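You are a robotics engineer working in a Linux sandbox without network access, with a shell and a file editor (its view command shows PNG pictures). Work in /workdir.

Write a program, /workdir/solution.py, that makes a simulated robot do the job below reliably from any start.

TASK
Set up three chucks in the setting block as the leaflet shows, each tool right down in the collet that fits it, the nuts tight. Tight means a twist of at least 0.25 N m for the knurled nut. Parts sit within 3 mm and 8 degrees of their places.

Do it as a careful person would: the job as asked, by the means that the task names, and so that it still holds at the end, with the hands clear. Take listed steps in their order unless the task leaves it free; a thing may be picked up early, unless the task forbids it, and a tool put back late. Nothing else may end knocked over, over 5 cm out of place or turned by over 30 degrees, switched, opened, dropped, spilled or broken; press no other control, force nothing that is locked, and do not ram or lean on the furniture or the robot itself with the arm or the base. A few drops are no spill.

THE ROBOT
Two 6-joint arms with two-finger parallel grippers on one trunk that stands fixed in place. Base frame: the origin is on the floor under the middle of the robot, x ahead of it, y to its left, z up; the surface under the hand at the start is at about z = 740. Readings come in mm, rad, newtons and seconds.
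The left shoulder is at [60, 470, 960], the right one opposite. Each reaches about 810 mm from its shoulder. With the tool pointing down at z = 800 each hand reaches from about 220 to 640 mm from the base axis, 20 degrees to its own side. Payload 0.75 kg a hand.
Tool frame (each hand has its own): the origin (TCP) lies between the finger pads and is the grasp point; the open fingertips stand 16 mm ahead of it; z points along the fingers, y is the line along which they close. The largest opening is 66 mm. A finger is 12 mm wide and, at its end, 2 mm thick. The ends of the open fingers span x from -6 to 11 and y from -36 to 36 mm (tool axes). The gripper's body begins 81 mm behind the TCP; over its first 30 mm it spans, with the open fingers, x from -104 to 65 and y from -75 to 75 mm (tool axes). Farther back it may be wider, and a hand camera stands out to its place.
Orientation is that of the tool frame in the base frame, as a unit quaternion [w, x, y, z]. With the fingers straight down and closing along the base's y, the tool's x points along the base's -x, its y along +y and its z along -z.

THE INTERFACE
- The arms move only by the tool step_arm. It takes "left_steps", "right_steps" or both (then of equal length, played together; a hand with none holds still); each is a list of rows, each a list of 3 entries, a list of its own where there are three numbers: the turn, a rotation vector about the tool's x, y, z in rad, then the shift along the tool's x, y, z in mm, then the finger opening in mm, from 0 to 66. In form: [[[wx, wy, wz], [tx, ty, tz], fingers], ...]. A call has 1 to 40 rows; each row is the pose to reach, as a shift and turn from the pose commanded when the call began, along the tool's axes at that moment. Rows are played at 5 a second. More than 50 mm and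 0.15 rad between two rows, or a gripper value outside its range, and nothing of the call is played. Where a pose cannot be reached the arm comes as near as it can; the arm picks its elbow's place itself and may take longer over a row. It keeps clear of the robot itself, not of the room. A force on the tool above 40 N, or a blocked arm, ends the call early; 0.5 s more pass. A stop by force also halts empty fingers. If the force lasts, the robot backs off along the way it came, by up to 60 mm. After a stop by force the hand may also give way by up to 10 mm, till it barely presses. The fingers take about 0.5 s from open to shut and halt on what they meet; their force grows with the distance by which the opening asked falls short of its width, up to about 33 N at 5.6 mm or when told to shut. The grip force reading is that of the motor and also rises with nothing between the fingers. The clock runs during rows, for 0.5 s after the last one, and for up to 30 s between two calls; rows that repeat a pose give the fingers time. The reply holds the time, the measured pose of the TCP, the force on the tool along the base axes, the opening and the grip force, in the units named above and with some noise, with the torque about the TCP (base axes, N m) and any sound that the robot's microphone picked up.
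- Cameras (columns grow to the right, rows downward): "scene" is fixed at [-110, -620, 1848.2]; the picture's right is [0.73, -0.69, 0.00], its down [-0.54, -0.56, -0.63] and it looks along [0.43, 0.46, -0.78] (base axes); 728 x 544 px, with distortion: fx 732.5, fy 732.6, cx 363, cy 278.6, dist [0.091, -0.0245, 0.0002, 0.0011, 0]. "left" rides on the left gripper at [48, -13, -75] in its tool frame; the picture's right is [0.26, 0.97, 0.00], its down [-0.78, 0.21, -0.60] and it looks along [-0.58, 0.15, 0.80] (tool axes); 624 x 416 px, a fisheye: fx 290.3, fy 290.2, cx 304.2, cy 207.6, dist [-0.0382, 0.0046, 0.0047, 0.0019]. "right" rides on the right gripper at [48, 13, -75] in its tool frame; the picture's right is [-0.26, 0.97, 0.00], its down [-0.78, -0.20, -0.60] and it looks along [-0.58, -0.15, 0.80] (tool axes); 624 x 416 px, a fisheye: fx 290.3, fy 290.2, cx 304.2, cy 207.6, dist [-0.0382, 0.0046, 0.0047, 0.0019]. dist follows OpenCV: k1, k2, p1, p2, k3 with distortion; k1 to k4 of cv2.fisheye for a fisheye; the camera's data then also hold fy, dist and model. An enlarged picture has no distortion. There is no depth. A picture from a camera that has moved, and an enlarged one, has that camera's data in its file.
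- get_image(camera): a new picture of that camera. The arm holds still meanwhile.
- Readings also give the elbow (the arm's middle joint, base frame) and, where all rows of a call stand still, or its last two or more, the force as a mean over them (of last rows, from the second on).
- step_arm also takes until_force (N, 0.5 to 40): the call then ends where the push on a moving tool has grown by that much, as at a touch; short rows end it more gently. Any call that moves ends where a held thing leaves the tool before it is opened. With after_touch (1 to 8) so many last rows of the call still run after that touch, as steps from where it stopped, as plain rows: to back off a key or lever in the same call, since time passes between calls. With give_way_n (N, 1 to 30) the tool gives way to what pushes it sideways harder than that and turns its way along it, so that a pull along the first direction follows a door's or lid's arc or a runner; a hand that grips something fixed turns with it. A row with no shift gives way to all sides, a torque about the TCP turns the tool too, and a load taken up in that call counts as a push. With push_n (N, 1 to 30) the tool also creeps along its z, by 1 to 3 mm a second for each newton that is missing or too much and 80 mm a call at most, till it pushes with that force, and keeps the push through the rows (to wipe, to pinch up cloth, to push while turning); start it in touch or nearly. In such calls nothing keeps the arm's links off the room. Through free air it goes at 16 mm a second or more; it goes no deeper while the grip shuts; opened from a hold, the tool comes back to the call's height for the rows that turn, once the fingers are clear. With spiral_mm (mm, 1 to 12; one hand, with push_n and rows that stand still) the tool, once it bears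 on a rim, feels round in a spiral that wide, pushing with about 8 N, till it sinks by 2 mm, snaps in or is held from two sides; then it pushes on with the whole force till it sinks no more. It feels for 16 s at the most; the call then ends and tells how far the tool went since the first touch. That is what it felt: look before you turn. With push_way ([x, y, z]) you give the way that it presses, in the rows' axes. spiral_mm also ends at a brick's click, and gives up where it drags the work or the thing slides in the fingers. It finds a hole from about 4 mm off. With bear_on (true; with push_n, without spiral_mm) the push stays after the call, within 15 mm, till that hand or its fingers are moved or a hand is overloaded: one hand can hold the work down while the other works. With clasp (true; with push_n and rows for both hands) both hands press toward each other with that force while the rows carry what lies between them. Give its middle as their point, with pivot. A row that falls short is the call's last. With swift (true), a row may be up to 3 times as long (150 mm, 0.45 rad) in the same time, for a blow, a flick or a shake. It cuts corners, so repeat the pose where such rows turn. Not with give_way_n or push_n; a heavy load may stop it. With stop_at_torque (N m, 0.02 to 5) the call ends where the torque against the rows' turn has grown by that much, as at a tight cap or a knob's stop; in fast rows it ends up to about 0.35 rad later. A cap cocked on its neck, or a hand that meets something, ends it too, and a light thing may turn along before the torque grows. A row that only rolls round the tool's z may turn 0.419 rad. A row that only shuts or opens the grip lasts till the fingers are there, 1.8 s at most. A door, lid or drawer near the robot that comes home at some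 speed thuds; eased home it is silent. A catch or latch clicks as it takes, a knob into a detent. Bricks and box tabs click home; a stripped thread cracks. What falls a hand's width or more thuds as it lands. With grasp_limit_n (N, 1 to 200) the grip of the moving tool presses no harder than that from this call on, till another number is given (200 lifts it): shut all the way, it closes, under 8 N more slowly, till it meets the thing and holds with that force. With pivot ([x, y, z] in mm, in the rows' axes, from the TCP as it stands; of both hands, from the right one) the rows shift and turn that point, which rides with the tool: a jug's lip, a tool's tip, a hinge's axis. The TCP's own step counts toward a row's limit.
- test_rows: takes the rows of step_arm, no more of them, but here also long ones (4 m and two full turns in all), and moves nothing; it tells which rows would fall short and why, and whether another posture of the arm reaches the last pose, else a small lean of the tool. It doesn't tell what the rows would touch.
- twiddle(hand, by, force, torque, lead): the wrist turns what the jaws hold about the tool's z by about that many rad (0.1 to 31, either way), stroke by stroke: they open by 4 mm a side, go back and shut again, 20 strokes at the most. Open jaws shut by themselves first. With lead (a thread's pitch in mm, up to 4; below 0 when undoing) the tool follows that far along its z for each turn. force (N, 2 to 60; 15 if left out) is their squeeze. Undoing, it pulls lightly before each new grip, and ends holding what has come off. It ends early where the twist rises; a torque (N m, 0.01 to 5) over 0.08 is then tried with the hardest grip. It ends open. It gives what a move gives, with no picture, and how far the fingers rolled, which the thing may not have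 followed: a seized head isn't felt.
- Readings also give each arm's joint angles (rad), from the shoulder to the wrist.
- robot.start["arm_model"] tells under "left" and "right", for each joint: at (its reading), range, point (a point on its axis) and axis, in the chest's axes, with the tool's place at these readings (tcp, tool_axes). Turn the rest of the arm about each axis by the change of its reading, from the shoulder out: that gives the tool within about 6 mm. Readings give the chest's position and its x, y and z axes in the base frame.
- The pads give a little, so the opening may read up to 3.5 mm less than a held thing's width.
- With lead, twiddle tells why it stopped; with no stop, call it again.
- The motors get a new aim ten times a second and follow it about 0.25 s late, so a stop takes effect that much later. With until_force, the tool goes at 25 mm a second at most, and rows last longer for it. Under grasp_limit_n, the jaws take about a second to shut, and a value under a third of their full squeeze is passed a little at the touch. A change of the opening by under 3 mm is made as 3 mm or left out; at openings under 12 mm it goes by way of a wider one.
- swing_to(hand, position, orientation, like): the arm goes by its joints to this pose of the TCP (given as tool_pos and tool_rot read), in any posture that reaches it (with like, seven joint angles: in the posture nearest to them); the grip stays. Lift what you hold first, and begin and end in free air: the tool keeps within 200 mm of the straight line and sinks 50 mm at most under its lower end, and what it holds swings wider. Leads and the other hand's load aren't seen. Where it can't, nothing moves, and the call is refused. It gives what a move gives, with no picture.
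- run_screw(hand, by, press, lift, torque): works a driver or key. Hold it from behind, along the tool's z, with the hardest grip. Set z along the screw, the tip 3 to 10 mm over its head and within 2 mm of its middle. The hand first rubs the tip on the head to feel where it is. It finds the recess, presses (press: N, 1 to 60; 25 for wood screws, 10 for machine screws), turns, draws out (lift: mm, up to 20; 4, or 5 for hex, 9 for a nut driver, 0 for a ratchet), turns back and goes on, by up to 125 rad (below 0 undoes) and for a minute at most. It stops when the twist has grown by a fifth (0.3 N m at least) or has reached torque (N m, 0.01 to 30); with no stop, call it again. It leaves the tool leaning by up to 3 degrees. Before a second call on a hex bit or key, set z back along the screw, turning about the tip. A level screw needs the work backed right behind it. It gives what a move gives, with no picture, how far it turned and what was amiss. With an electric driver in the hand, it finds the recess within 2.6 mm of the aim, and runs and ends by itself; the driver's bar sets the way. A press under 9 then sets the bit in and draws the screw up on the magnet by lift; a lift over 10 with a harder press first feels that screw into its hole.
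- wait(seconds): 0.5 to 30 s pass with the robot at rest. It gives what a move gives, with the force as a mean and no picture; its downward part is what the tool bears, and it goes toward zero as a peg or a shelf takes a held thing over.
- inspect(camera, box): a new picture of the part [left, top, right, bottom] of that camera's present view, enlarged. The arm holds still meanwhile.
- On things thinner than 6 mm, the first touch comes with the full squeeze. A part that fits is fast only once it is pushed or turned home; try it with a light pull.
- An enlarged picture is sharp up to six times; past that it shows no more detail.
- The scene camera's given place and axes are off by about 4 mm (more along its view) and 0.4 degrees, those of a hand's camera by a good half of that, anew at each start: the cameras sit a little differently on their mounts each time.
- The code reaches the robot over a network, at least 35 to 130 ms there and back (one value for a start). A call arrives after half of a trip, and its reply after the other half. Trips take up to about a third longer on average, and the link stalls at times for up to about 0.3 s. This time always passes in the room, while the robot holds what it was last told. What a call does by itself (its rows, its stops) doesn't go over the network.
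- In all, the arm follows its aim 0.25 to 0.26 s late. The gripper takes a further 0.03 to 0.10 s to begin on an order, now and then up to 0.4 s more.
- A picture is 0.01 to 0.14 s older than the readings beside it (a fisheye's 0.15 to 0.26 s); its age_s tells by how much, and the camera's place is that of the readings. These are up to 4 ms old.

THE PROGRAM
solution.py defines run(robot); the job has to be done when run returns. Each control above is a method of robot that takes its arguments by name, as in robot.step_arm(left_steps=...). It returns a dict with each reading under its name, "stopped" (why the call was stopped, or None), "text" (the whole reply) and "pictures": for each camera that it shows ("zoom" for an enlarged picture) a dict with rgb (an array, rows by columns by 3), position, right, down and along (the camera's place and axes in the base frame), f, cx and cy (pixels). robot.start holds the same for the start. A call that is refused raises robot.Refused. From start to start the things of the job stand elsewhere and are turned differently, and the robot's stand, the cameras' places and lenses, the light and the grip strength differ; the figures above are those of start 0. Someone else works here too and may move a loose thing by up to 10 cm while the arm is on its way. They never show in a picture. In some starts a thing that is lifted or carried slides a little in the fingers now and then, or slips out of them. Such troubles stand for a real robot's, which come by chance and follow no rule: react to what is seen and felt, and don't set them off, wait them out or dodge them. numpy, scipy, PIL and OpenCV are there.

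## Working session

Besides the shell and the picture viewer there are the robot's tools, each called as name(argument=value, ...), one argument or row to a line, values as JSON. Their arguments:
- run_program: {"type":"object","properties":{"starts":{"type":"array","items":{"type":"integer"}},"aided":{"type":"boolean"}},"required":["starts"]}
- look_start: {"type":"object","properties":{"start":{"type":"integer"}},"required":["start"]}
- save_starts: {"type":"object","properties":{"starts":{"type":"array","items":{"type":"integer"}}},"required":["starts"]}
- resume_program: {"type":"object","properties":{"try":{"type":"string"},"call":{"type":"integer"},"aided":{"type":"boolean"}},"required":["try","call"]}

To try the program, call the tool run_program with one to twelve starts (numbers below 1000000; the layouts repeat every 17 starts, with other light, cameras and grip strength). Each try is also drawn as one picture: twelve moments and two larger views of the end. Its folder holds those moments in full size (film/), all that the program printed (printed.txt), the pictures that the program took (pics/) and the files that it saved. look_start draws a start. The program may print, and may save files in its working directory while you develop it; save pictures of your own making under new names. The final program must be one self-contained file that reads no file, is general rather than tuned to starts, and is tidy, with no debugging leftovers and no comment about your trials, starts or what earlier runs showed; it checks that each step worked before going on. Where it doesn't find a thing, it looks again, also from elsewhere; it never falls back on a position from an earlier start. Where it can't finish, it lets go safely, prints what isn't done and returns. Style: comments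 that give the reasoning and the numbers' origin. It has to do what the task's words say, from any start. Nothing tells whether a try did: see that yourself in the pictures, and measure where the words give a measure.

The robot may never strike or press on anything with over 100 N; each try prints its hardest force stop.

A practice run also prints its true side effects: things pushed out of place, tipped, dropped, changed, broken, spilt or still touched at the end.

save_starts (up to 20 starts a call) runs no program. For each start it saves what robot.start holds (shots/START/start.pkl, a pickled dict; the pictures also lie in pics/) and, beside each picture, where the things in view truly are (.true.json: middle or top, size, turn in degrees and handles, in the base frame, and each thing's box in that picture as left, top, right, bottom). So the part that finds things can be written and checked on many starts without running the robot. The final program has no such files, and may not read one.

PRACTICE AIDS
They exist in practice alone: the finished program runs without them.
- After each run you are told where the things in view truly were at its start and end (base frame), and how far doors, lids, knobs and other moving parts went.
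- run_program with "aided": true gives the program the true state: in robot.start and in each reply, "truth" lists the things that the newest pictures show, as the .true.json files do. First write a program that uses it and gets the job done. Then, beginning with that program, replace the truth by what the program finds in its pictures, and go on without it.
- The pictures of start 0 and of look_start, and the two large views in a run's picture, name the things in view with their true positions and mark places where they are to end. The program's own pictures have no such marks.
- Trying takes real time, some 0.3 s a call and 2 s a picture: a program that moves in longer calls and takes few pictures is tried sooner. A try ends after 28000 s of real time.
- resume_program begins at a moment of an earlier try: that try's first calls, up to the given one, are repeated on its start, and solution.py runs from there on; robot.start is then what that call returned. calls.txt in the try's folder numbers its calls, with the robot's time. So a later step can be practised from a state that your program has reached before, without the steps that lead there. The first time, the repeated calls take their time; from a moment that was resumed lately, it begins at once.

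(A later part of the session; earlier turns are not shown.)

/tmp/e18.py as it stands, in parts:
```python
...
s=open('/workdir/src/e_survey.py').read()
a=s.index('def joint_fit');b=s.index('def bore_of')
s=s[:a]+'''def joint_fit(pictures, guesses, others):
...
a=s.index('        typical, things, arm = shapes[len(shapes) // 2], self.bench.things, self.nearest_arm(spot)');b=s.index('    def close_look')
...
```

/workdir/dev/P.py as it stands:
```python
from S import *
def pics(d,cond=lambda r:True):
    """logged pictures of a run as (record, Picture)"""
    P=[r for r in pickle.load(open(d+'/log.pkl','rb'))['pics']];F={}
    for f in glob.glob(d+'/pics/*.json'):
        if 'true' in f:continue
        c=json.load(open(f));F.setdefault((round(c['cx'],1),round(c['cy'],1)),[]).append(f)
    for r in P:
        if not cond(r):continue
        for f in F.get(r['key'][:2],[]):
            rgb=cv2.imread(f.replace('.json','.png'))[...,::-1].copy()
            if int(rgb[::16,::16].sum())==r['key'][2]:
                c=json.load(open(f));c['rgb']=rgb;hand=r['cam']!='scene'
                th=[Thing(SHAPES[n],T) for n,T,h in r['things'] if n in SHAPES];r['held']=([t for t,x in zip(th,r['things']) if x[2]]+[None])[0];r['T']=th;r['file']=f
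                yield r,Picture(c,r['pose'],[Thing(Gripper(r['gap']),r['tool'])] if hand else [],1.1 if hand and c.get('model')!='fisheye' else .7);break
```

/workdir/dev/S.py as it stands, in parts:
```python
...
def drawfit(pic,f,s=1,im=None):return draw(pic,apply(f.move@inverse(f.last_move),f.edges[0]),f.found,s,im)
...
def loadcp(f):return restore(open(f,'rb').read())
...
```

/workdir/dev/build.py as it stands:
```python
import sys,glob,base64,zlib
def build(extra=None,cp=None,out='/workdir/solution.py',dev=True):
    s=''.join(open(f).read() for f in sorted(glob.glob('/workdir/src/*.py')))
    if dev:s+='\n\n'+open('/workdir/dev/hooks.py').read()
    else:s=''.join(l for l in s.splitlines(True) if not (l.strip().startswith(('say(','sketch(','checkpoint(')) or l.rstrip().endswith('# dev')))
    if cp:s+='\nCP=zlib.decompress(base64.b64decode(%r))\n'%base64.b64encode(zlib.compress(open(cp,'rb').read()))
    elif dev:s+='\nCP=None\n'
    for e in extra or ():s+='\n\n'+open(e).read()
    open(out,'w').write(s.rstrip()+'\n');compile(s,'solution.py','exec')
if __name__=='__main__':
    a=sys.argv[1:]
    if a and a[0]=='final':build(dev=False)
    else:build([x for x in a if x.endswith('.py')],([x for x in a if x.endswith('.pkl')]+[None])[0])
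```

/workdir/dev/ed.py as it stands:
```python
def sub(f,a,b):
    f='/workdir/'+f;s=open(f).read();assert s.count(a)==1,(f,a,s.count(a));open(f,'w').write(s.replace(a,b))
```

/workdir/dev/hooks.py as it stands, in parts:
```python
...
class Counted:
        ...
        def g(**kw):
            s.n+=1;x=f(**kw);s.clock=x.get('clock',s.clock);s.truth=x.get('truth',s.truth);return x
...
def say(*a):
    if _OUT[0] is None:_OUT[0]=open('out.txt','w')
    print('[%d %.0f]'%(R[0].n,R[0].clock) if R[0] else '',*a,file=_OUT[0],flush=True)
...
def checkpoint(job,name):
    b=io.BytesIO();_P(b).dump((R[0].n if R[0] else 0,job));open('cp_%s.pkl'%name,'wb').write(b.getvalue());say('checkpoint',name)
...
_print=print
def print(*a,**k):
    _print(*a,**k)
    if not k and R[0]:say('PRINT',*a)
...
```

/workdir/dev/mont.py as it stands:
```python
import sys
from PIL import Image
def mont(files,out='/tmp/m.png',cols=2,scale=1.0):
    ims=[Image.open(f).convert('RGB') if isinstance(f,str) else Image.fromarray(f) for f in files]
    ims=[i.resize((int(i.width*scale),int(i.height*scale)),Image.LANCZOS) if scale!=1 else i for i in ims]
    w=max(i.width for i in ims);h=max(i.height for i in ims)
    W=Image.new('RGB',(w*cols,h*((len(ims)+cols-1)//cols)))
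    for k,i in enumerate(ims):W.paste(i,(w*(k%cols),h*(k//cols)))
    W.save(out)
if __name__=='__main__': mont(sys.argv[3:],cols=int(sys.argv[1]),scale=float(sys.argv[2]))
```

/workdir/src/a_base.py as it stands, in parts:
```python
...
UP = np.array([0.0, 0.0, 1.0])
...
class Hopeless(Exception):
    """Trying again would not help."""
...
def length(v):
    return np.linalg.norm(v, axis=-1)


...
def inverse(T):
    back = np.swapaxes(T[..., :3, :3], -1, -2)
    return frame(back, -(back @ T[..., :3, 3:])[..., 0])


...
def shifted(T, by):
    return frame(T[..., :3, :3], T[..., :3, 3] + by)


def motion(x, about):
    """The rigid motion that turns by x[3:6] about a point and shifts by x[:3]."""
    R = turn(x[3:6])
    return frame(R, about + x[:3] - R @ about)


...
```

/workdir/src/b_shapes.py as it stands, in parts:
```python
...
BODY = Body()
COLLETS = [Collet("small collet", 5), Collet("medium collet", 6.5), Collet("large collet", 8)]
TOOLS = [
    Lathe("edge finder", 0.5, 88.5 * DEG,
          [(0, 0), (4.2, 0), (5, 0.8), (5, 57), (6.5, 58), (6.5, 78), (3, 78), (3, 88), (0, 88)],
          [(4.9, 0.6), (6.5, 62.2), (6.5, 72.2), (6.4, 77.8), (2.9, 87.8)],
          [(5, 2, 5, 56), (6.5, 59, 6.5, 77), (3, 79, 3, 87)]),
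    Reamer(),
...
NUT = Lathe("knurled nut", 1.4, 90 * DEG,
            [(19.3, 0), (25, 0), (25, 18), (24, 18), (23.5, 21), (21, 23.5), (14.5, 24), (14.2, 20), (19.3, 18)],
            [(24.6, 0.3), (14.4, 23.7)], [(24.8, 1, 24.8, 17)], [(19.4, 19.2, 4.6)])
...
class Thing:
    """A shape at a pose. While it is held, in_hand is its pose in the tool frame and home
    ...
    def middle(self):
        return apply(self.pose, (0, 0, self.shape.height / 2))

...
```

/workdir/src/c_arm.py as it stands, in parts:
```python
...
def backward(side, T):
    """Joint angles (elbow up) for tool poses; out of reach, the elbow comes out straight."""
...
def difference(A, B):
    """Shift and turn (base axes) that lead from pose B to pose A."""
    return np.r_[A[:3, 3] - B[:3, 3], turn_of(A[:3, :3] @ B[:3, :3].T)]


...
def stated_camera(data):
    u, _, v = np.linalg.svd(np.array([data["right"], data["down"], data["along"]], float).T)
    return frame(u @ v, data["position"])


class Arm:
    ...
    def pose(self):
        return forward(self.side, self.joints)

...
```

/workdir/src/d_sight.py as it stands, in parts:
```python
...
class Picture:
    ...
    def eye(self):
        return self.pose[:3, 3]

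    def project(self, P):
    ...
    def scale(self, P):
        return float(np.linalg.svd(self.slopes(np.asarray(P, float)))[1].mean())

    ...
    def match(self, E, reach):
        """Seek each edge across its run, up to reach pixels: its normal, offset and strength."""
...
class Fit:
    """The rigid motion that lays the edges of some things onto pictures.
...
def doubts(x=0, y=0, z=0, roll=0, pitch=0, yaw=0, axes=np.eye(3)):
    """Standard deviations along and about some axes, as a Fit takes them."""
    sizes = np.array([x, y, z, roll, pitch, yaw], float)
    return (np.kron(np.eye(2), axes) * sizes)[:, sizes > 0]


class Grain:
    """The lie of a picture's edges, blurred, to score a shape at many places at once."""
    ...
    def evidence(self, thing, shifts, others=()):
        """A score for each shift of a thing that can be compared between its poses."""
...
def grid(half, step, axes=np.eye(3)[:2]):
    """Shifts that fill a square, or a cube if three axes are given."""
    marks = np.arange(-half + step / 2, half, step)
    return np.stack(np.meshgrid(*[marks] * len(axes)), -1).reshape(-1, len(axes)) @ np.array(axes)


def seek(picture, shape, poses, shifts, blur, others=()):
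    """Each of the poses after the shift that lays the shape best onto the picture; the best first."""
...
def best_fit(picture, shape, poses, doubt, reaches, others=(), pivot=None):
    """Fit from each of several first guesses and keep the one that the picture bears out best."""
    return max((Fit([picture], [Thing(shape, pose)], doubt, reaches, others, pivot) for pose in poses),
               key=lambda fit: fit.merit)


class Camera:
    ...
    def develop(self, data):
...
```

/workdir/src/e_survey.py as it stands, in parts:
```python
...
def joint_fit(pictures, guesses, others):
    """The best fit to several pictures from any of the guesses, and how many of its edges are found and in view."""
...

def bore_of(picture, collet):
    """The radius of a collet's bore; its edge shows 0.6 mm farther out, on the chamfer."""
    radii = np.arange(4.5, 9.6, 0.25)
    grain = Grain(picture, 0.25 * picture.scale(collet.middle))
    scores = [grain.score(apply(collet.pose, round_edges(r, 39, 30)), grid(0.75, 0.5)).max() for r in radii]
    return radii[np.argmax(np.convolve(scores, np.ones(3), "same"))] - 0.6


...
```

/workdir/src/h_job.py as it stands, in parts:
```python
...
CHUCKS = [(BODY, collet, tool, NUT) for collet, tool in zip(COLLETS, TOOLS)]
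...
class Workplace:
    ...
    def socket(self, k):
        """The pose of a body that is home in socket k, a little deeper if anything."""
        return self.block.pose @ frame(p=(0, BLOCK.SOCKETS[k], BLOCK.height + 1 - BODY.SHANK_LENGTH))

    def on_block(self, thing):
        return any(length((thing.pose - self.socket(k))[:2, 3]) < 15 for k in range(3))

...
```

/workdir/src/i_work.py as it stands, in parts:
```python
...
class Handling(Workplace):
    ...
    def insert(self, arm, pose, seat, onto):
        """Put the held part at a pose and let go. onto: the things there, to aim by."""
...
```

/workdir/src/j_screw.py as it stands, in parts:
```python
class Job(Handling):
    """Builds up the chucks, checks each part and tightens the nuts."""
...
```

```bash
cd /workdir && sed -n 150,205p src/e_survey.py; grep -n "^def joint_fit" -A14 src/*.py | cut -d- -f2-; cat > dev/x38.py <<'E'
# checkpoint before the first nut; stop after 2 setbacks there or when the first nut is on
_fit=Job.fit_next;_n=[0]
def _fit2(s,k):
    if len(s.stacks[k])==3:
        if not _n[0]:checkpoint(s,'nut')
        _n[0]+=1
        if _n[0]>1:raise Hopeless('NUT DONE')
    _fit(s,k)
Job.fit_next=_fit2
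Job.tighten=lambda s,k:(_ for _ in ()).throw(Hopeless('NUT DONE'))
E
python3 dev/build.py dev/x38.py
```

```text
        """Spots with edges that are new since an earlier survey, other than the explained things; likeliest first."""
        changed = length(cv2.GaussianBlur(self.picture.soft - earlier.picture.soft, (0, 0), 1.5)) > 0.07
        # Slivers come from the parked arms, which never stop at quite the same place.
        changed = cv2.dilate(cv2.morphologyEx(np.uint8(changed), cv2.MORPH_OPEN, np.ones((5, 5))), np.ones((9, 9)))
        news, spots = self.picture.without(explained, changed), self.spots(2.0) + 25 * UP
        pixels = news.project(spots)
        edgy = np.float32(length(news.sample(Grain(news, 0.5).lie, pixels)) > 0.35) * news.shows(pixels)
        # Most parts come to rest within a hand's length of where they fell.
        near = 1 / (1 + (length((spots - last_seen)[..., :2]) / 150) ** 2)
        for _ in range(5):
            mass = cv2.GaussianBlur(edgy, (0, 0), 8)
            if mass.max() < 0.04:
                return
            spot = spots.reshape(-1, 3)[np.argmax(mass * near * (mass >= 0.04))]
            edgy *= length(spots - spot) > 45
            say("patch", spot, mass.max())
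            yield spot


def fallen_poses(pictures, shape, spot, half, things):
    """The poses, within half of a spot, in which a fallen part suits some pictures; the best first.

    It may rest on or against anything, so it is tried in every direction, as low as the things there allow.
    """
    step = 2.5
    marks, levels = np.arange(-half - 55, half + 56, step), np.arange(0, 90, 2.0)
    P = np.stack(np.meshgrid(marks + spot[0], marks + spot[1], levels + TABLE - 3, indexing="ij"), -1)
    # Only what is well inside a thing counts, as its place is known to a few mm.
    floor = TABLE + ((Bench(things).distance(P.reshape(-1, 3)).reshape(P.shape[:3]) < -2.5) * levels).max(-1)
    parts = [t for t in things if isinstance(t.shape, Lathe)]
    grains = [Grain(p.without(parts), 1.3 * p.scale(spot)) for p in pictures]
    flat = grid(half, step)[length(grid(half, step)) < half]
    # Steps of direction that move the part's ends by 5 mm.
    angle, found = 5 / np.hypot(shape.radius, shape.height / 2), []
    for lean in np.linspace(0, np.pi, 1 + 2 * round(np.pi / angle / 2)):
        for R in spin(2, np.linspace(0, 2 * np.pi, 1 + int(2 * np.pi * np.sin(lean) / angle), False)) @ spin(1, lean):
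            points = (shape.points - shape.height / 2 * UP) @ R.T
            i, j = np.rint((flat[:, None, :2] + points[:, :2] - marks[0]) / step).astype(int).T
            shifts = flat + ((floor[i, j].T - points[:, 2]).max(1) - spot[2])[:, None] * UP
            thing = Thing(shape, frame(R, spot - R[:, 2] * shape.height / 2))
            scores = sum(g.evidence(thing, shifts) / np.sqrt(g.blur) for g in grains)
            found.append((scores.max(), shifted(thing.pose, shifts[scores.argmax()])))
    return [pose for _, pose in sorted(found, key=lambda f: -f[0])]


def joint_fit(pictures, guesses, others):
    """The best fit to several pictures from any of the guesses, and how many of its edges are found and in view."""
    found = []
    for guess in guesses:
        part = Fit(pictures, [guess], doubts(2, 2, 2, 0.05, 0.05, 0.05), (3, 2, 1.5, 1), others).thing
        # The hand's place is known to a mm or two, so each picture gets to shift the part by that much.
        fits = [Fit([p], [part], doubts(1, 1, 1, 0.01, 0.01, 0.01), (1.5, 1, 0.6, 0.5), others) for p in pictures]
        found.append((part, sum(f.good for f in fits), sum(f.seen for f in fits)))
    return max(found, key=lambda f: f[1] ** 2 / (f[2] + 20))


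src/e_survey.py:195:def joint_fit(pictures, guesses, others):
196-    """The best fit to several pictures from any of the guesses, and how many of its edges are found and in view."""
197-    found = []
198-    for guess in guesses:
199-        part = Fit(pictures, [guess], doubts(2, 2, 2, 0.05, 0.05, 0.05), (3, 2, 1.5, 1), others).thing
200-        # The hand's place is known to a mm or two, so each picture gets to shift the part by that much.
201-        fits = [Fit([p], [part], doubts(1, 1, 1, 0.01, 0.01, 0.01), (1.5, 1, 0.6, 0.5), others) for p in pictures]
202-        found.append((part, sum(f.good for f in fits), sum(f.seen for f in fits)))
203-    return max(found, key=lambda f: f[1] ** 2 / (f[2] + 20))
204-
205-
206-def fallen_part(pictures, shapes, spot, half, others):
207-    """The part, of one of some like shapes, that the pictures show within half of a spot, or None."""
208-    typical = shapes[len(shapes) // 2]
209-    guesses = [Thing(typical, pose) for pose in fallen_poses(pictures, typical, spot, half, others)[:120]]
```

run_program(
  starts=[409,403,405],
)

```text
start 409: the program ran to its end; ended at 712 s after 513 calls; force stops 0; side effects: none; picture: runs/055_start409/film.png
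truly, at the start (base frame, mm): chuck body middle [481.0, -145.0, 773.0], turned -8.0 degrees; small collet middle [439.0, 70.0, 760.0], turned -79.0 degrees; edge finder middle [507.0, -313.0, 790.0], turned -115.0 degrees; chuck body middle [539.0, 196.0, 773.0], turned -88.0 degrees; medium collet middle [368.0, 52.0, 760.0], turned 75.0 degrees; reamer middle [457.0, -290.0, 794.0], turned -115.0 degrees; chuck body middle [620.0, 207.0, 773.0], turned -138.0 degrees; large collet middle [482.0, -81.0, 760.0], turned 17.0 degrees; test bar middle [556.0, -337.0, 788.0], turned -115.0 degrees; knurled nut middle [411.0, -117.0, 752.0], turned 4.0 degrees; knurled nut middle [369.0, -232.0, 752.0], turned 63.0 degrees; knurled nut middle [373.0, -339.0, 752.0], turned -54.0 degrees; locking pin middle [450.0, 266.0, 764.0], turned -90.0 degrees; tool block middle [507.0, -313.0, 757.0], turned -115.0 degrees; pin rest middle [450.0, 255.0, 752.0], turned -90.0 degrees; letter t type middle [417.0, 381.0, 767.0], turned -90.0 degrees
truly, at the end (base frame, mm): chuck body middle [590.0, -185.0, 783.0], turned -90.0 degrees; small collet middle [590.0, -35.0, 810.0], turned -80.0 degrees; edge finder middle [590.0, -35.0, 834.0], turned -147.0 degrees; chuck body middle [590.0, -110.0, 783.0], turned 90.0 degrees; medium collet middle [589.0, -110.0, 810.0], turned 31.0 degrees; reamer middle [589.0, -109.0, 838.0], turned -146.0 degrees; chuck body middle [590.0, -35.0, 783.0], turned -90.0 degrees; large collet middle [590.0, -185.0, 810.0], turned -46.0 degrees; test bar middle [590.0, -186.0, 832.0], turned -165.0 degrees; knurled nut middle [590.0, -35.0, 823.0], turned 23.0 degrees; knurled nut middle [369.0, -232.0, 752.0], turned 63.0 degrees; knurled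 nut middle [373.0, -339.0, 752.0], turned -54.0 degrees
T3: the large collet slipped out of the fingers
T3: the large collet slipped out of the fingers
Giving up: NUT DONE
Not done - T1: tightening; T2: knurled nut, tightening; T3: knurled nut, tightening

start 403: the program ran to its end; ended at 583 s after 431 calls; force stops 0; side effects: none; picture: runs/055_start403/film.png
truly, at the start (base frame, mm): chuck body middle [587.0, 28.0, 773.0], turned 111.0 degrees; small collet middle [419.0, 4.0, 760.0], turned -167.0 degrees; edge finder middle [533.0, -259.0, 790.0], turned -89.0 degrees; chuck body middle [340.0, 45.0, 773.0], turned 98.0 degrees; medium collet middle [423.0, 145.0, 760.0], turned -85.0 degrees; reamer middle [478.0, -261.0, 794.0], turned -89.0 degrees; chuck body middle [514.0, 211.0, 773.0], turned -89.0 degrees; large collet middle [312.0, -179.0, 760.0], turned 22.0 degrees; test bar middle [588.0, -258.0, 788.0], turned -89.0 degrees; knurled nut middle [387.0, -96.0, 752.0], turned 153.0 degrees; knurled nut middle [338.0, -263.0, 752.0], turned -115.0 degrees; knurled nut middle [381.0, -362.0, 752.0], turned -11.0 degrees; locking pin middle [400.0, 266.0, 764.0], turned -90.0 degrees; tool block middle [533.0, -259.0, 757.0], turned -89.0 degrees; pin rest middle [400.0, 255.0, 752.0], turned -90.0 degrees; letter t type middle [367.0, 381.0, 767.0], turned -90.0 degrees
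truly, at the end (base frame, mm): chuck body middle [540.0, -185.0, 783.0], turned 88.0 degrees; small collet middle [540.0, -34.0, 810.0], turned 148.0 degrees; edge finder middle [540.0, -34.0, 834.0], turned -130.0 degrees; chuck body middle [540.0, -110.0, 783.0], turned 91.0 degrees; medium collet middle [540.0, -110.0, 810.0], turned -65.0 degrees; reamer middle [541.0, -110.0, 838.0], turned 12.0 degrees; chuck body middle [540.0, -35.0, 783.0], turned -91.0 degrees; large collet middle [540.0, -185.0, 810.0], turned 76.0 degrees; test bar middle [540.0, -185.0, 832.0], turned -140.0 degrees; knurled nut middle [540.0, -35.0, 823.0], turned 162.0 degrees; knurled nut middle [338.0, -263.0, 752.0], turned -115.0 degrees; knurled nut middle [381.0, -362.0, 752.0], turned -11.0 degrees
Giving up: NUT DONE
Not done - T1: tightening; T2: knurled nut, tightening; T3: knurled nut, tightening

start 405: the program ran to its end; ended at 582 s after 421 calls; force stops 0; side effects: none; picture: runs/055_start405/film.png
truly, at the start (base frame, mm): chuck body middle [399.0, -151.0, 773.0], turned -22.0 degrees; small collet middle [325.0, 38.0, 760.0], turned 98.0 degrees; edge finder middle [517.0, -300.0, 790.0], turned -77.0 degrees; chuck body middle [574.0, -121.0, 773.0], turned 156.0 degrees; medium collet middle [271.0, -34.0, 760.0], turned 104.0 degrees; reamer middle [463.0, -312.0, 794.0], turned -77.0 degrees; chuck body middle [571.0, 13.0, 773.0], turned 10.0 degrees; large collet middle [385.0, 8.0, 760.0], turned 157.0 degrees; test bar middle [571.0, -288.0, 788.0], turned -77.0 degrees; knurled nut middle [312.0, -104.0, 752.0], turned 9.0 degrees; knurled nut middle [277.0, -226.0, 752.0], turned -86.0 degrees; knurled nut middle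 [275.0, -340.0, 752.0], turned 151.0 degrees; locator screw middle [408.0, -475.0, 767.0], turned -90.0 degrees; tool block middle [517.0, -300.0, 757.0], turned -77.0 degrees; screw block middle [408.0, -475.0, 754.0], turned -90.0 degrees; hub blank middle [510.0, -510.0, 754.0], turned -90.0 degrees
truly, at the end (base frame, mm): chuck body middle [490.0, -185.0, 783.0], turned 90.0 degrees; small collet middle [491.0, -35.0, 810.0], turned 90.0 degrees; edge finder middle [491.0, -35.0, 834.0], turned 27.0 degrees; chuck body middle [490.0, -110.0, 783.0], turned 90.0 degrees; medium collet middle [490.0, -110.0, 810.0], turned 29.0 degrees; reamer middle [490.0, -110.0, 838.0], turned 24.0 degrees; chuck body middle [490.0, -35.0, 783.0], turned 91.0 degrees; large collet middle [490.0, -184.0, 810.0], turned 156.0 degrees; test bar middle [491.0, -184.0, 832.0], turned -180.0 degrees; knurled nut middle [490.0, -35.0, 823.0], turned 15.0 degrees; knurled nut middle [277.0, -226.0, 752.0], turned -86.0 degrees; knurled nut middle [275.0, -340.0, 752.0], turned 151.0 degrees; locking pin middle [350.0, 266.0, 764.0], turned -90.0 degrees; letter t type middle [317.0, 381.0, 767.0], turned -90.0 degrees
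Giving up: NUT DONE
Not done - T1: tightening; T2: knurled nut, tightening; T3: knurled nut, tightening
```

```bash
cd /workdir && grep -n "^class Camera" -A62 src/d_sight.py | cut -d- -f2- | sed -n 8,62p; grep -n "^def stated_camera" -A4 src/*.py | cut -d- -f2-; grep -n "def pose" -A4 src/c_arm.py | cut -d- -f2-; grep -E "SEATED|lower|checkpoint|in hand|inhand" runs/055_start409/out.txt | tail -16 | cut -c1-160
```

```text
        self.view = Picture(data, stated_camera(data))

    def aimed(self):
        """The camera's present view, for projecting into."""
        if self.arm:
            self.view.pose = self.arm.camera(self.arm.read)
        return self.view

    def take(self, around=None, margin=0.0):
        if around is None:
            return self.develop(self.robot.get_image(camera=self.name)["pictures"][self.name])
        view = self.aimed()
        pixels = view.project(around)
        margin *= view.scale(np.mean(around, 0))
        low, high = pixels.min(0) - margin, pixels.max(0) + margin
        # Past six times an enlargement shows no more.
        half = np.minimum(max((high - low).max(), view.size[0] / 6), view.size - 2) / 2
        middle = np.clip((low + high) / 2, half, view.size - 1 - half)
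        return self.enlarge(np.r_[middle - half, middle + half])

    def enlarge(self, box):
        reply = self.robot.inspect(camera=self.name, box=[int(round(v)) for v in box])
        return self.develop(reply["pictures"]["zoom"])

    def develop(self, data):
        arm = self.arm
        if not arm:
            return Picture(data, self.view.pose)
        # The camera's stated place tells where the joints have crept to meanwhile.
        tool = stated_camera(data) @ inverse(arm.seat)
        arm.read = arm.joints_at(tool, arm.read, turn_doubt=1e-4, joint_doubt=3e-3)
        # A hand camera's enlargements are soft and grainy; more blur costs them no detail.
        picture = Picture(data, arm.camera(arm.read), [Thing(Gripper(arm.gap), arm.pose)],
                          0.7 if data.get("model") == "fisheye" else 1.1)
        picture.read = arm.read
        return picture

    def mosaic(self, corners, per_mm):
        """One fine picture of a region, pieced together from enlargements."""
        view = self.aimed()
        zoom = np.clip(per_mm / view.scale(corners.mean(0)), 1.5, 6)
        outline = cv2.convexHull(view.project(corners).astype(np.float32))
        low = np.maximum(outline.min((0, 1)), 0)
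        high = np.minimum(outline.max((0, 1)), view.size - 1)
        tile = view.size / zoom
        counts = np.ceil((high - low) / (tile - 3)).astype(int)
        tiles = []
        for x in np.linspace(low[0], max(high[0] - tile[0], low[0]), counts[0]):
            for y in np.linspace(low[1], max(high[1] - tile[1], low[1]), counts[1]):
                box = np.minimum([x, y] + tile * [[0, 0], [1, 0], [1, 1], [0, 1]], view.size - 1)
                if cv2.intersectConvexConvex(outline, box.astype(np.float32))[0] > 0.02 * tile.prod():
                    tiles.append(self.enlarge(np.r_[box[0], box[2]]))
        return stitched(tiles, view)


src/c_arm.py:72:def stated_camera(data):
73-    u, _, v = np.linalg.svd(np.array([data["right"], data["down"], data["along"]], float).T)
74-    return frame(u @ v, data["position"])
75-
76-
137:    def pose(self):
        return forward(self.side, self.joints)

    def camera(self, read, error=None):
        error = self.error if error is None else error
[490 680] in hand knurled nut False [0.4 0.  0.1 0.  0.2 0. ] 28/38 [ 1.8  0.9 -0.4  1.8  0.1 -0. ] 31/38 [ 3.2 -0.3 -0.4 -0.1 -1.3 -0. ] 31/38
[493 685] in hand knurled nut False [ 0.2 -0.  -0.1 -0.   0.1 -0. ] 32/38 [ 0.2 -0.  -0.1 -0.   0.1 -0. ] 32/38 [ 0.2 -0.  -0.1 -0.   0.1 -0. ] 32/38
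[495 687] in hand knurled nut False [ 0.1 -0.  -0.1 -0.   0.1 -0. ] 24/38 [ 0.9 -0.4 -0.2 -0.2 -0.3 -0. ] 27/38 [ 3.4 -0.2 -0.7  0.  -1.8 -0. ] 27/38
[497 690] in hand knurled nut False [ 0.   0.   0.1 -0.  -0.5  0. ] 25/31 [-1.2 -0.8  0.6 -1.8 -0.3 -0. ] 28/31 [-1.2 -0.8  0.6 -1.8 -0.3 -0. ] 28/31
[497 690]   lower [-1.26 -2.1  19.96 -1.7  -1.16  0.  ] 0.0 [0.6, 0.3, -0.1]
[498 692]   lower [ 0.56 -0.77 17.31 -0.12 -0.34 -0.11] 0 [-4.4, -4.3, -0.8]
[499 693]   lower [ 0.67 -0.55 14.82 -0.22 -0.29 -0.  ] 0 [-3.6, -3.1, 0.7]
[500 694]   lower [ 0.66 -0.89 12.27  0.18 -0.03 -0.5 ] 0 [-3.3, -3.9, -0.3]
[501 695]   lower [ 1.69  1.02 11.44  0.07 -0.53  0.22] 0 [-0.5, -1.8, -0.6]
[502 696]   lower [ 0.06 -1.04  7.67 -0.29 -0.16  0.16] 1.5 [2.5, 2.4, 2.2]
[503 697]   lower [ 0.23  0.2   6.47  0.48  0.05 -0.33] 0 [-4.3, -5.4, -0.1]
[504 698]   lower [ 0.85  0.17  5.18 -0.07 -0.23  0.05] 0 [-4.2, -3.3, 1.4]
[505 699]   lower [ 0.86  0.52  4.29  0.11 -0.31  0.1 ] 0 [0.0, 0.8, 1.1]
[506 700]   lower [ 0.95  0.5   4.3   0.09 -0.31  0.12] 1.5 [-0.3, -1.2, 5.5]
[507 701]   lower [ 1.01  0.42  4.28  0.24 -0.22  0.01] 3.0 [-0.4, 0.1, 6.7]
[511 705] SEATED knurled nut [-0.2  -0.04  0.16  0.2   0.05 -0.  ] 34 41
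```

```bash
cd /workdir && cat > dev/tcock.py <<'E'
from S import *
import S
job=loadcp('/workdir/runs/055_start409/cp_nut.pkl');arm=[a for a in job.arms if a.side=='right'][0]
def pic(n):
    f='/workdir/runs/054_start409/pics/%d_zoom.png'%n
    c=json.load(open(f.replace('.png','.json')));c['rgb']=cv2.imread(f)[...,::-1].copy()
    return c
under=[t for t in job.bench.things if job.on_block(t)]
seat=job.seat(0,3)
print([(t.shape.name,t.pose[:3,3].round(1)) for t in under],seat[:3,3])
def load(n,gap=66):
    c=pic(n);arm.gap=gap
    # the zoom's axes are those of the camera
    tool=stated_camera(c)@inverse(arm.seat)
    arm.read=backward('right',tool)
    for _ in range(4):p=arm.eye.develop(c)
    f=Fit([p],under,doubts(3,3,1,.003,.003,.004),(4,3,2,1,.5,.4),[],seat[:3,3])
    print(n,'align',(f.doubt@f.u*[1,1,1,57,57,57]).round(1),f.good,f.seen)
    p.pose=inverse(f.move)@p.pose
    return p
if __name__=='__main__':
    P=[load(n) for n in (534,538,542,546,549,552,557)]
    others=[t for t in job.bench.things if t.shape is not NUT]
    for p in P:
        poses=[seat]+seek(p,NUT,[seat],np.arange(-6,35,.4)[:,None]*UP,.4,others)[:2]
        fit=best_fit(p,NUT,poses,doubts(.5,.5,2,.02,.02),(1.5,1,.5,.4),others)
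        print((difference(fit.poses[0],seat)*[1,1,1,57,57,57]).round(1),fit.good,fit.seen)
    mid=Thing(NUT,seat).middle
    G=[Thing(NUT,motion(np.r_[z*UP,a,b,0],mid)@seat) for z in(0,3,6) for a in(-.2,-.1,0,.1,.2) for b in(-.2,-.1,0,.1,.2)]
    t=time.time();part,good,seen=joint_fit(P[:4],G,others);print(time.time()-t,(difference(part.pose,seat)*[1,1,1,57,57,57]).round(1),part.middle-mid,good,seen)
    ims=[]
    for p in P:
        f=Fit([p],[part],doubts(1,1,1,.01,.01,.01),(1.5,1,.6,.5),others);ims.append(cv2.resize(drawfit(p,f),(380,380)));print(f.good,f.seen)
    for n in (497,506,517,523):ims.append(cv2.resize(pic(n)['rgb'],(380,380)))
    ims.append(ims[0]*0)
    cv2.imwrite('/tmp/cock.png',np.vstack([np.hstack(ims[i:i+4]) for i in(0,4,8)])[...,::-1])
E
cd dev && python3 tcock.py
```

```text
[('setting block', array([ 588. , -104.6,  740. ])), ('edge finder', array([587.4, -29.6, 789. ])), ('reamer', array([ 588. , -104.6,  789. ])), ('test bar', array([ 588.6, -179.6,  789. ])), ('chuck body', array([ 588.6, -179.6,  749. ])), ('chuck body', array([ 588. , -104.6,  749. ])), ('chuck body', array([587.4, -29.6, 749. ])), ('small collet', array([587.4, -29.6, 789. ])), ('medium collet', array([ 588. , -104.6,  789. ])), ('large collet', array([ 588.6, -179.6,  789. ]))] [587.37 -29.61 810.5 ]
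534 align [-0.9  0.2 -0.5  0.  -0.   0.1] 111 198
538 align [-1.9 -0.3  0.   0.   0.   0. ] 118 196
542 align [ 0.1  0.3 -0.2  0.1 -0.   0. ] 154 224
546 align [-1.4  0.2 -0.4 -0.1 -0.   0.1] 125 225
549 align [-1.7 -0.3  0.2  0.   0.  -0. ] 124 202
552 align [-0.2  0.4 -0.2  0.1 -0.   0. ] 152 225
557 align [-1.2  0.3 -0.6 -0.  -0.1  0. ] 116 224
[-0.  -0.2  1.7  0.3  0.4  0. ] 12 40
[-0.3  0.5 -0.   0.3  0.2  0. ] 22 38
[ 0.1 -0.1 -1.4 -0.  -0.1 -0. ] 15 44
[ 0.1 -0.1 -2.9 -0.2 -0.1 -0. ] 12 43
[-0.3  0.5  0.   0.3  0.3  0. ] 22 40
[ 0.1 -0.1 -1.4  0.1 -0.1  0. ] 14 44
[ 0.1  0.  -1.6  0.3 -0.1  0. ] 10 43
5.474513530731201 [-1.5 -0.4  2.2  2.  -6.   0.1] [-2.71 -0.79  2.1 ] 130 161
30 38
37 37
32 43
31 43
38 38
31 43
21 43
```

View /tmp/cock.png

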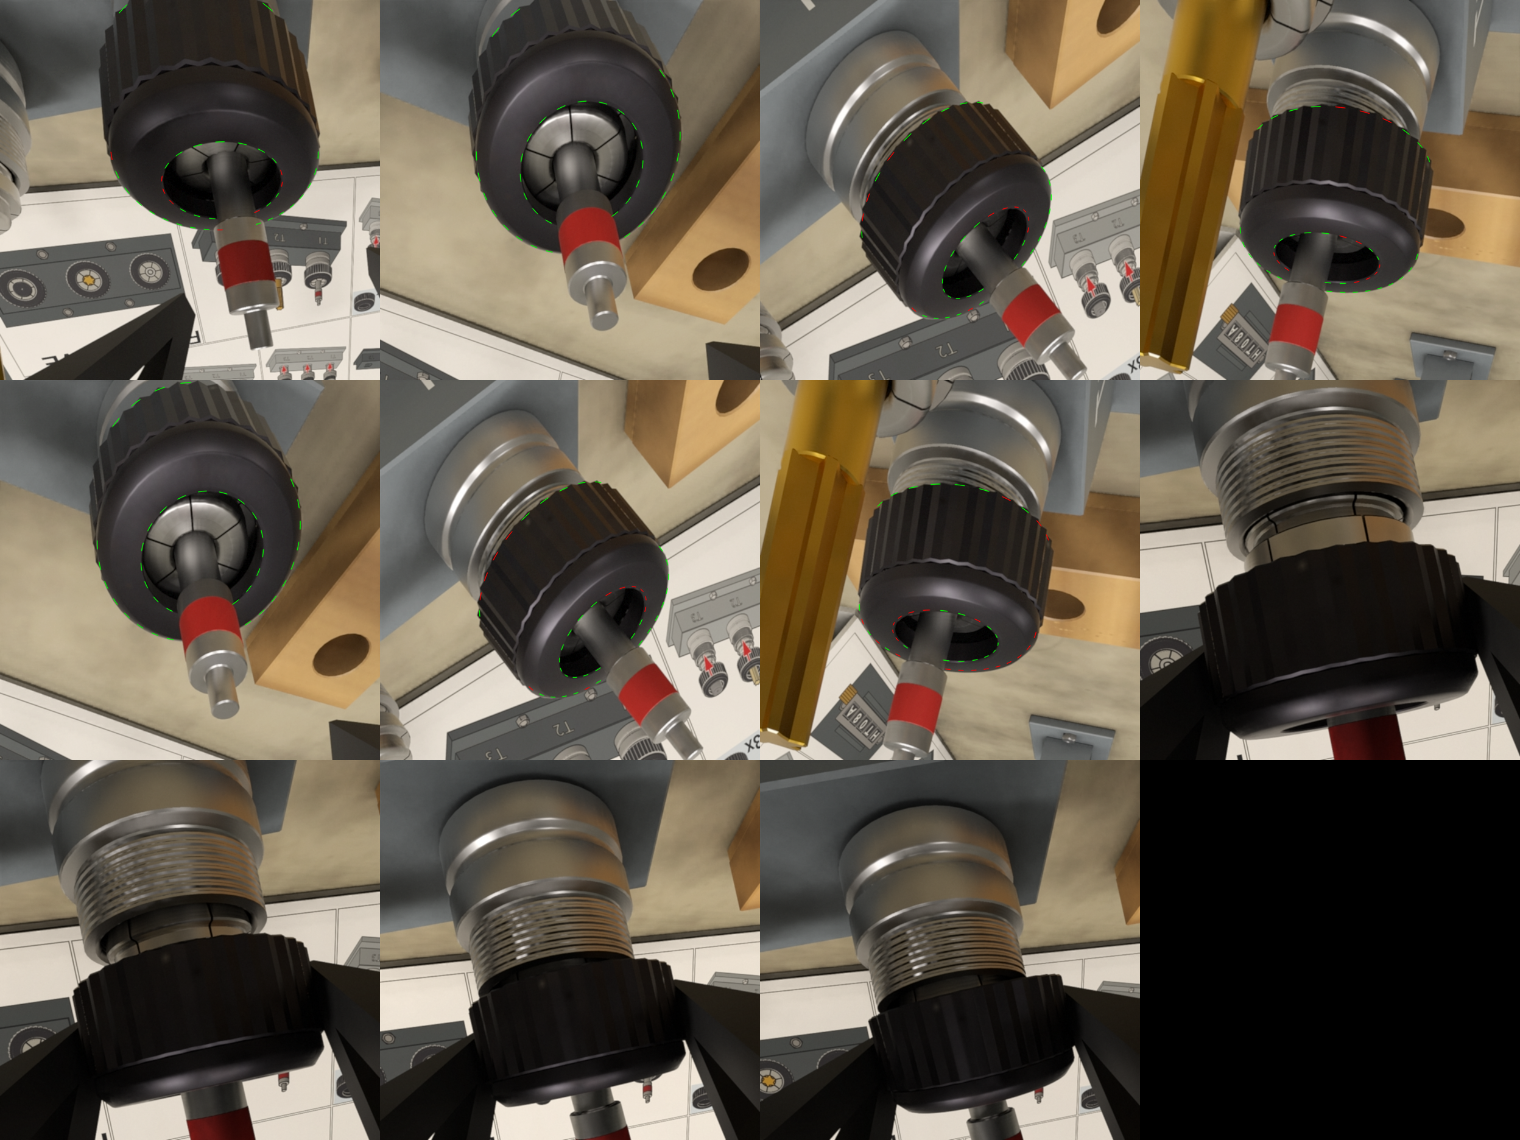

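```bash
cd /workdir && cat > /tmp/ed1.py <<'E'
import sys;sys.path.insert(0,'dev')
from ed import sub
sub('src/e_survey.py','''def bore_of(picture, collet):''','''def stuck_part(pictures, part, others):
    """A part that may have stuck above its place, cocked by up to 20 degrees, as some pictures show it; or None."""
    grains = [Grain(p, 0.8 * p.scale(part.middle)) for p in pictures]
    shifts, found = (grid(6, 1.2)[:, None] + np.arange(-3, 32, 1.2)[:, None] * UP).reshape(-1, 3), []
    for lean in grid(0.35, 0.1):
        thing = Thing(part.shape, motion(np.r_[0, 0, 0, lean], part.middle) @ part.pose)
        scores = sum(g.evidence(thing, shifts, others) / np.sqrt(g.blur) for g in grains)
        found.append((scores.max(), Thing(part.shape, shifted(thing.pose, shifts[scores.argmax()]))))
    thing, good, seen = joint_fit(pictures, [thing for _, thing in sorted(found, key=lambda f: -f[0])[:12]], others)
    say("stuck", part.shape.name, difference(thing.pose, part.pose) * [1, 1, 1, 57, 57, 57], good, seen)
    return thing if good > 0.55 * seen + 5 else None


def bore_of(picture, collet):''')
E
python3 /tmp/ed1.py && cat > dev/tcock2.py <<'E'
from tcock import *
import S
S.say=lambda *a:S._print(*a)
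others=[t for t in job.bench.things if t.shape is not NUT]
P=[load(n) for n in (534,538,542,546,549,552,557)]
for sel in ([0,1,2,3],[4,5,6],[1,2],[0]):
    t=time.time();stuck_part([P[i] for i in sel],Thing(NUT,seat),others);print(sel,time.time()-t)
E
cd dev && python3 tcock2.py | tail -8; ls ../runs | grep -E "^04[5-9]" | head -40 | tr '\n' ' '
```

```text
stuck knurled nut [-1.73 -0.46  2.28  2.13 -5.81  0.16] 130 160
[0, 1, 2, 3] 1.8966991901397705
stuck knurled nut [-1.7   0.16  2.04  3.36 -5.43 -0.12] 92 123
[4, 5, 6] 1.4352097511291504
stuck knurled nut [-1.21 -0.31  1.65  1.26 -5.78  0.07] 66 80
[1, 2] 0.8664608001708984
stuck knurled nut [-1.8  -0.53  2.4   1.59 -5.86  0.06] 30 39
[0] 0.42864227294921875
047_start108 047_start114 047_start135 047_start141 047_start143 047_start145 047_start146 047_start150 047_start157 047_start158 048_start145 048_start157 048_start200 048_start201 048_start202 048_start203 048_start204 048_start205 048_start206 048_start207 048_start208 048_start209 049_start210 049_start211 049_start212 049_start213 049_start214 049_start215 049_start216 049_start217 
```

```bash
cd /workdir && python3 - <<'E'
import re,glob,collections,numpy as np
D=collections.defaultdict(list)
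for f in glob.glob('runs/04[5-9]_*/out.txt')+glob.glob('runs/05*_*/out.txt'):
    for l in open(f):
        m=re.match(r'\[(\d+) \d+\] SEATED (.*?) \[(.*)\] (\d+) (\d+)',l)
        if m:
            d=np.array(m[3].split(),float);D[m[2]].append((int(m[4])/max(int(m[5]),12),int(m[5]),d[2],np.hypot(*d[:2]),np.hypot(*d[3:5]),f,m[1]))
for k,v in D.items():
    s=np.array([x[0] for x in v]);print(k,len(v),np.percentile(s,[0,2,5,10,25,50,75]).round(2),'<.5',(s<=.5).sum(),'.5-.65',((s>.5)&(s<.65)).sum(),'lean',np.percentile([x[4] for x in v],[50,95,100]).round(1))
for x in sorted(D['knurled nut'])[:14]:print(np.round(x[:5],2),x[5:])
E
cat > dev/tcock3.py <<'E'
from P import *
import S,re
NAMES=[BODY]+COLLETS+TOOLS+[NUT]
out=[]
S.say=lambda *a:out.append(a)
for d in ['055_start409','055_start403','055_start405']:
    d='/workdir/runs/'+d;job=loadcp(d+'/cp_nut.pkl')
    ns={int(m[1]):m[2] for m in (re.match(r'\[(\d+) \d+\] SEATED (.*?) \[',l) for l in open(d+'/out.txt')) if m}
    for r,p in pics(d,lambda r:r['n'] in ns):
        T=r['T'];on=[t for t in T if job.on_block(t)]
        c=np.array([length(p.project(t.middle[None])[0]-p.size/2) if t.shape.name==ns[r['n']] else 1e9 for t in on]);part=on[c.argmin()]
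        k=np.argmin([length((part.pose-job.socket(k))[:2,3]) for k in range(3)])
        level=CHUCKS[k].index(part.shape)
        under=[t for t in on if t is not part]
        p.pose=inverse(Fit([p],under,doubts(2,2,.5,.002,.002,.004),(2,1,.5,.4),[part],part.middle).move)@p.pose
        out.clear();stuck_part([p],part,[t for t in T if t is not part]);a=out[-1]
        s='%-14s pos %s %d/%d'%(a[1],a[2].round(0),a[3],a[4])
        if level<3:
            stuck_part([p],Thing(CHUCKS[k][level+1],job.seat(k,level+1)),T);a=out[-1]
            s+='   neg %-14s %s %d/%d %s'%(a[1],a[2].round(0),a[3],a[4],'FALSE' if a[3]>.55*a[4]+5 else '')
        print(s)
E
cd dev && python3 tcock3.py
```

```text
chuck body 122 [0.05 0.41 0.8  0.83 0.85 0.87 0.9 ] <.5 3 .5-.65 0 lean [0.2 0.5 0.9]
small collet 30 [0.62 0.63 0.64 0.65 0.69 0.72 0.77] <.5 0 .5-.65 4 lean [0.4 0.7 0.9]
medium collet 31 [0.58 0.6  0.62 0.62 0.67 0.72 0.75] <.5 0 .5-.65 6 lean [0.5 0.7 0.9]
large collet 33 [0.58 0.59 0.59 0.61 0.67 0.71 0.73] <.5 0 .5-.65 6 lean [0.4 0.8 0.8]
edge finder 31 [0.17 0.58 0.85 0.87 0.92 0.95 0.98] <.5 1 .5-.65 0 lean [0.4 0.9 1. ]
reamer 31 [0.53 0.53 0.6  0.77 0.87 0.91 0.94] <.5 0 .5-.65 2 lean [0.4 1.  1.3]
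test bar 36 [0.29 0.32 0.35 0.54 0.78 0.89 0.95] <.5 4 .5-.65 1 lean [0.4 1.  1.2]
knurled nut 150 [0.46 0.59 0.62 0.68 0.76 0.82 0.88] <.5 1 .5-.65 9 lean [0.3 0.7 0.9]
[ 0.46 41.   -0.06  0.23  0.62] ('runs/048_start203/out.txt', '577')
[ 0.52 33.    2.96  0.17  0.41] ('runs/049_start213/out.txt', '671')
[ 0.54 35.   -1.02  0.33  0.1 ] ('runs/047_start150/out.txt', '795')
[ 0.59 37.   -0.15  0.29  0.5 ] ('runs/047_start135/out.txt', '753')
[ 0.6  42.   -0.38  0.41  0.17] ('runs/048_start206/out.txt', '514')
[ 0.6  40.   -0.68  0.2   0.27] ('runs/047_start157/out.txt', '1027')
[ 0.62 34.   -0.45  0.21  0.34] ('runs/047_start141/out.txt', '629')
[ 0.62 42.    0.19  0.51  0.35] ('runs/048_start205/out.txt', '597')
[ 0.62 40.    0.04  0.51  0.28] ('runs/047_start150/out.txt', '629')
[ 0.65 34.    0.08  0.54  0.09] ('runs/048_start209/out.txt', '582')
[6.5e-01 4.3e+01 4.0e-02 1.1e-01 1.8e-01] ('runs/048_start204/out.txt', '515')
[ 0.66 35.   -0.3   0.15  0.33] ('runs/048_start202/out.txt', '799')
[ 0.66 38.    0.78  0.18  0.23] ('runs/049_start213/out.txt', '640')
[ 6.7e-01  3.3e+01 -2.0e-02  3.3e-01  6.0e-01] ('runs/047_start145/out.txt', '733')
chuck body     pos [-0. -0. -0.  0.  0. -0.] 83/86   neg small collet   [  0.  -5.  -2.  -0. -17.  -0.] 39/70 
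chuck body     pos [ 0.  0. -0.  0.  0. -0.] 90/101   neg medium collet  [-5. -7. -2. -5. -0.  0.] 41/71 
chuck body     pos [ 1.  0. -0.  0. -0. -0.] 89/104   neg large collet   [  0.  -0.  -2.   5. -16.  -0.] 42/78 
small collet   pos [-8.  2. -3.  5.  6.  0.] 51/69   neg edge finder    [-17. -12.  33. -18.  17.   0.] 12/26 
medium collet  pos [-3. -1.  4.  2. -1.  0.] 51/75   neg reamer         [-14.   1.  -1.   5.  12.   0.] 12/19 
large collet   pos [-3.  2.  3.  5.  1.  0.] 56/75   neg test bar       [-14.  -9.   3. -12.  17.   0.] 9/17 
edge finder    pos [ 1.  0.  0.  0. -1.  0.] 54/62   neg knurled nut    [ -2.  -1.  -0.  11. -17.  -0.] 18/41 
reamer         pos [-1.  0.  2.  0. -1.  1.] 39/57   neg knurled nut    [ -2.  -6.  -2.  -6. -17.   0.] 16/35 
test bar       pos [-11.  -0.  -1.  -1.  11.   0.] 19/25   neg knurled nut    [  1.  -5.  -2.  -6. -17.   0.] 19/37 
knurled nut    pos [-1. -0.  0. -0. -0. -0.] 31/41
chuck body     pos [ 0.  1. -0. -0. -0.  0.] 81/92   neg small collet   [-6.  5. -3. -0.  1.  0.] 34/71 
chuck body     pos [ 0.  0.  0.  0. -0. -0.] 86/101   neg medium collet  [-5.  1. -4. 10.  1.  0.] 41/71 
chuck body     pos [-0.  1.  0.  0. -0.  0.] 89/103   neg large collet   [-10.  -3.  -2.   5.  17.   0.] 40/76 
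small collet   pos [-2. -1.  3.  1. -0. -0.] 53/72   neg edge finder    [-19.  -8.  22. -18.  17.   0.] 17/30 
medium collet  pos [ 1.  3.  3. 11. -5.  0.] 48/68   neg reamer         [-11.  -1.  32.  -6.  18.  -0.] 14/23 
large collet   pos [  9.  -4.   6. -11. -18.   0.] 62/89   neg test bar       [-14.   2.  34.  11.  17.   0.] 12/23 
edge finder    pos [-0. -0.  1.  0. -0. -0.] 56/58   neg knurled nut    [ -2.   2.   2.  17. -18.  -0.] 18/42 
reamer         pos [ 2.  1.  1.  1. -1. -3.] 44/48   neg knurled nut    [  2.  -1.  -2.   6. -17.   0.] 19/47 
test bar       pos [-12.   7.  -0.   7.  12.  -0.] 23/30   neg knurled nut    [  1.  -2.  -1. -12. -16.  -0.] 21/43 
knurled nut    pos [-0.  0.  0.  0.  0. -0.] 34/41
chuck body     pos [ 0.  1.  0.  0. -0.  0.] 80/84   neg small collet   [-3. -0. -4. 11.  6.  0.] 42/65 FALSE
chuck body     pos [ 1.  0. -2.  0. -0. -0.] 84/103   neg medium collet  [  0.  11.  -2.  16. -18.  -0.] 42/80 
chuck body     pos [ 2.  1. -1.  1. -2.  0.] 89/101   neg large collet   [-1. -4. -3.  6. -0. -0.] 44/77 
small collet   pos [-2. -2.  6.  1. -1. -0.] 58/73   neg edge finder    [ 11.  -8.   7. -17. -19.   0.] 12/31 
medium collet  pos [-2.  0.  5.  5. -1. -0.] 58/76   neg reamer         [-14.  -6.  -1. -10.  11.  -0.] 17/25 
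large collet   pos [-1.  1.  2.  5. -1. -0.] 62/78   neg test bar       [ -9.  -6.  26. -12.  18.  -0.] 12/21 
edge finder    pos [ 1. -1.  0.  0. -1.  0.] 54/58   neg knurled nut    [ -1.  -3.   1.   6. -17.  -0.] 18/42 
reamer         pos [ 1. -0. -2. -0. -0.  0.] 51/56   neg knurled nut    [ -2.   1.   2.  -0. -17.  -0.] 20/46 
test bar       pos [-2.  7. -1.  6.  4. -0.] 20/24   neg knurled nut    [  4.   0.  -2. -11. -17.   0.] 21/42 
test bar       pos [ -6. -13.   2. -11.   5.   0.] 19/27   neg knurled nut    [  0.  -1.   1.   5. -17.  -0.] 18/42 
knurled nut    pos [-0.  1.  0.  0.  0. -0.] 32/40
```

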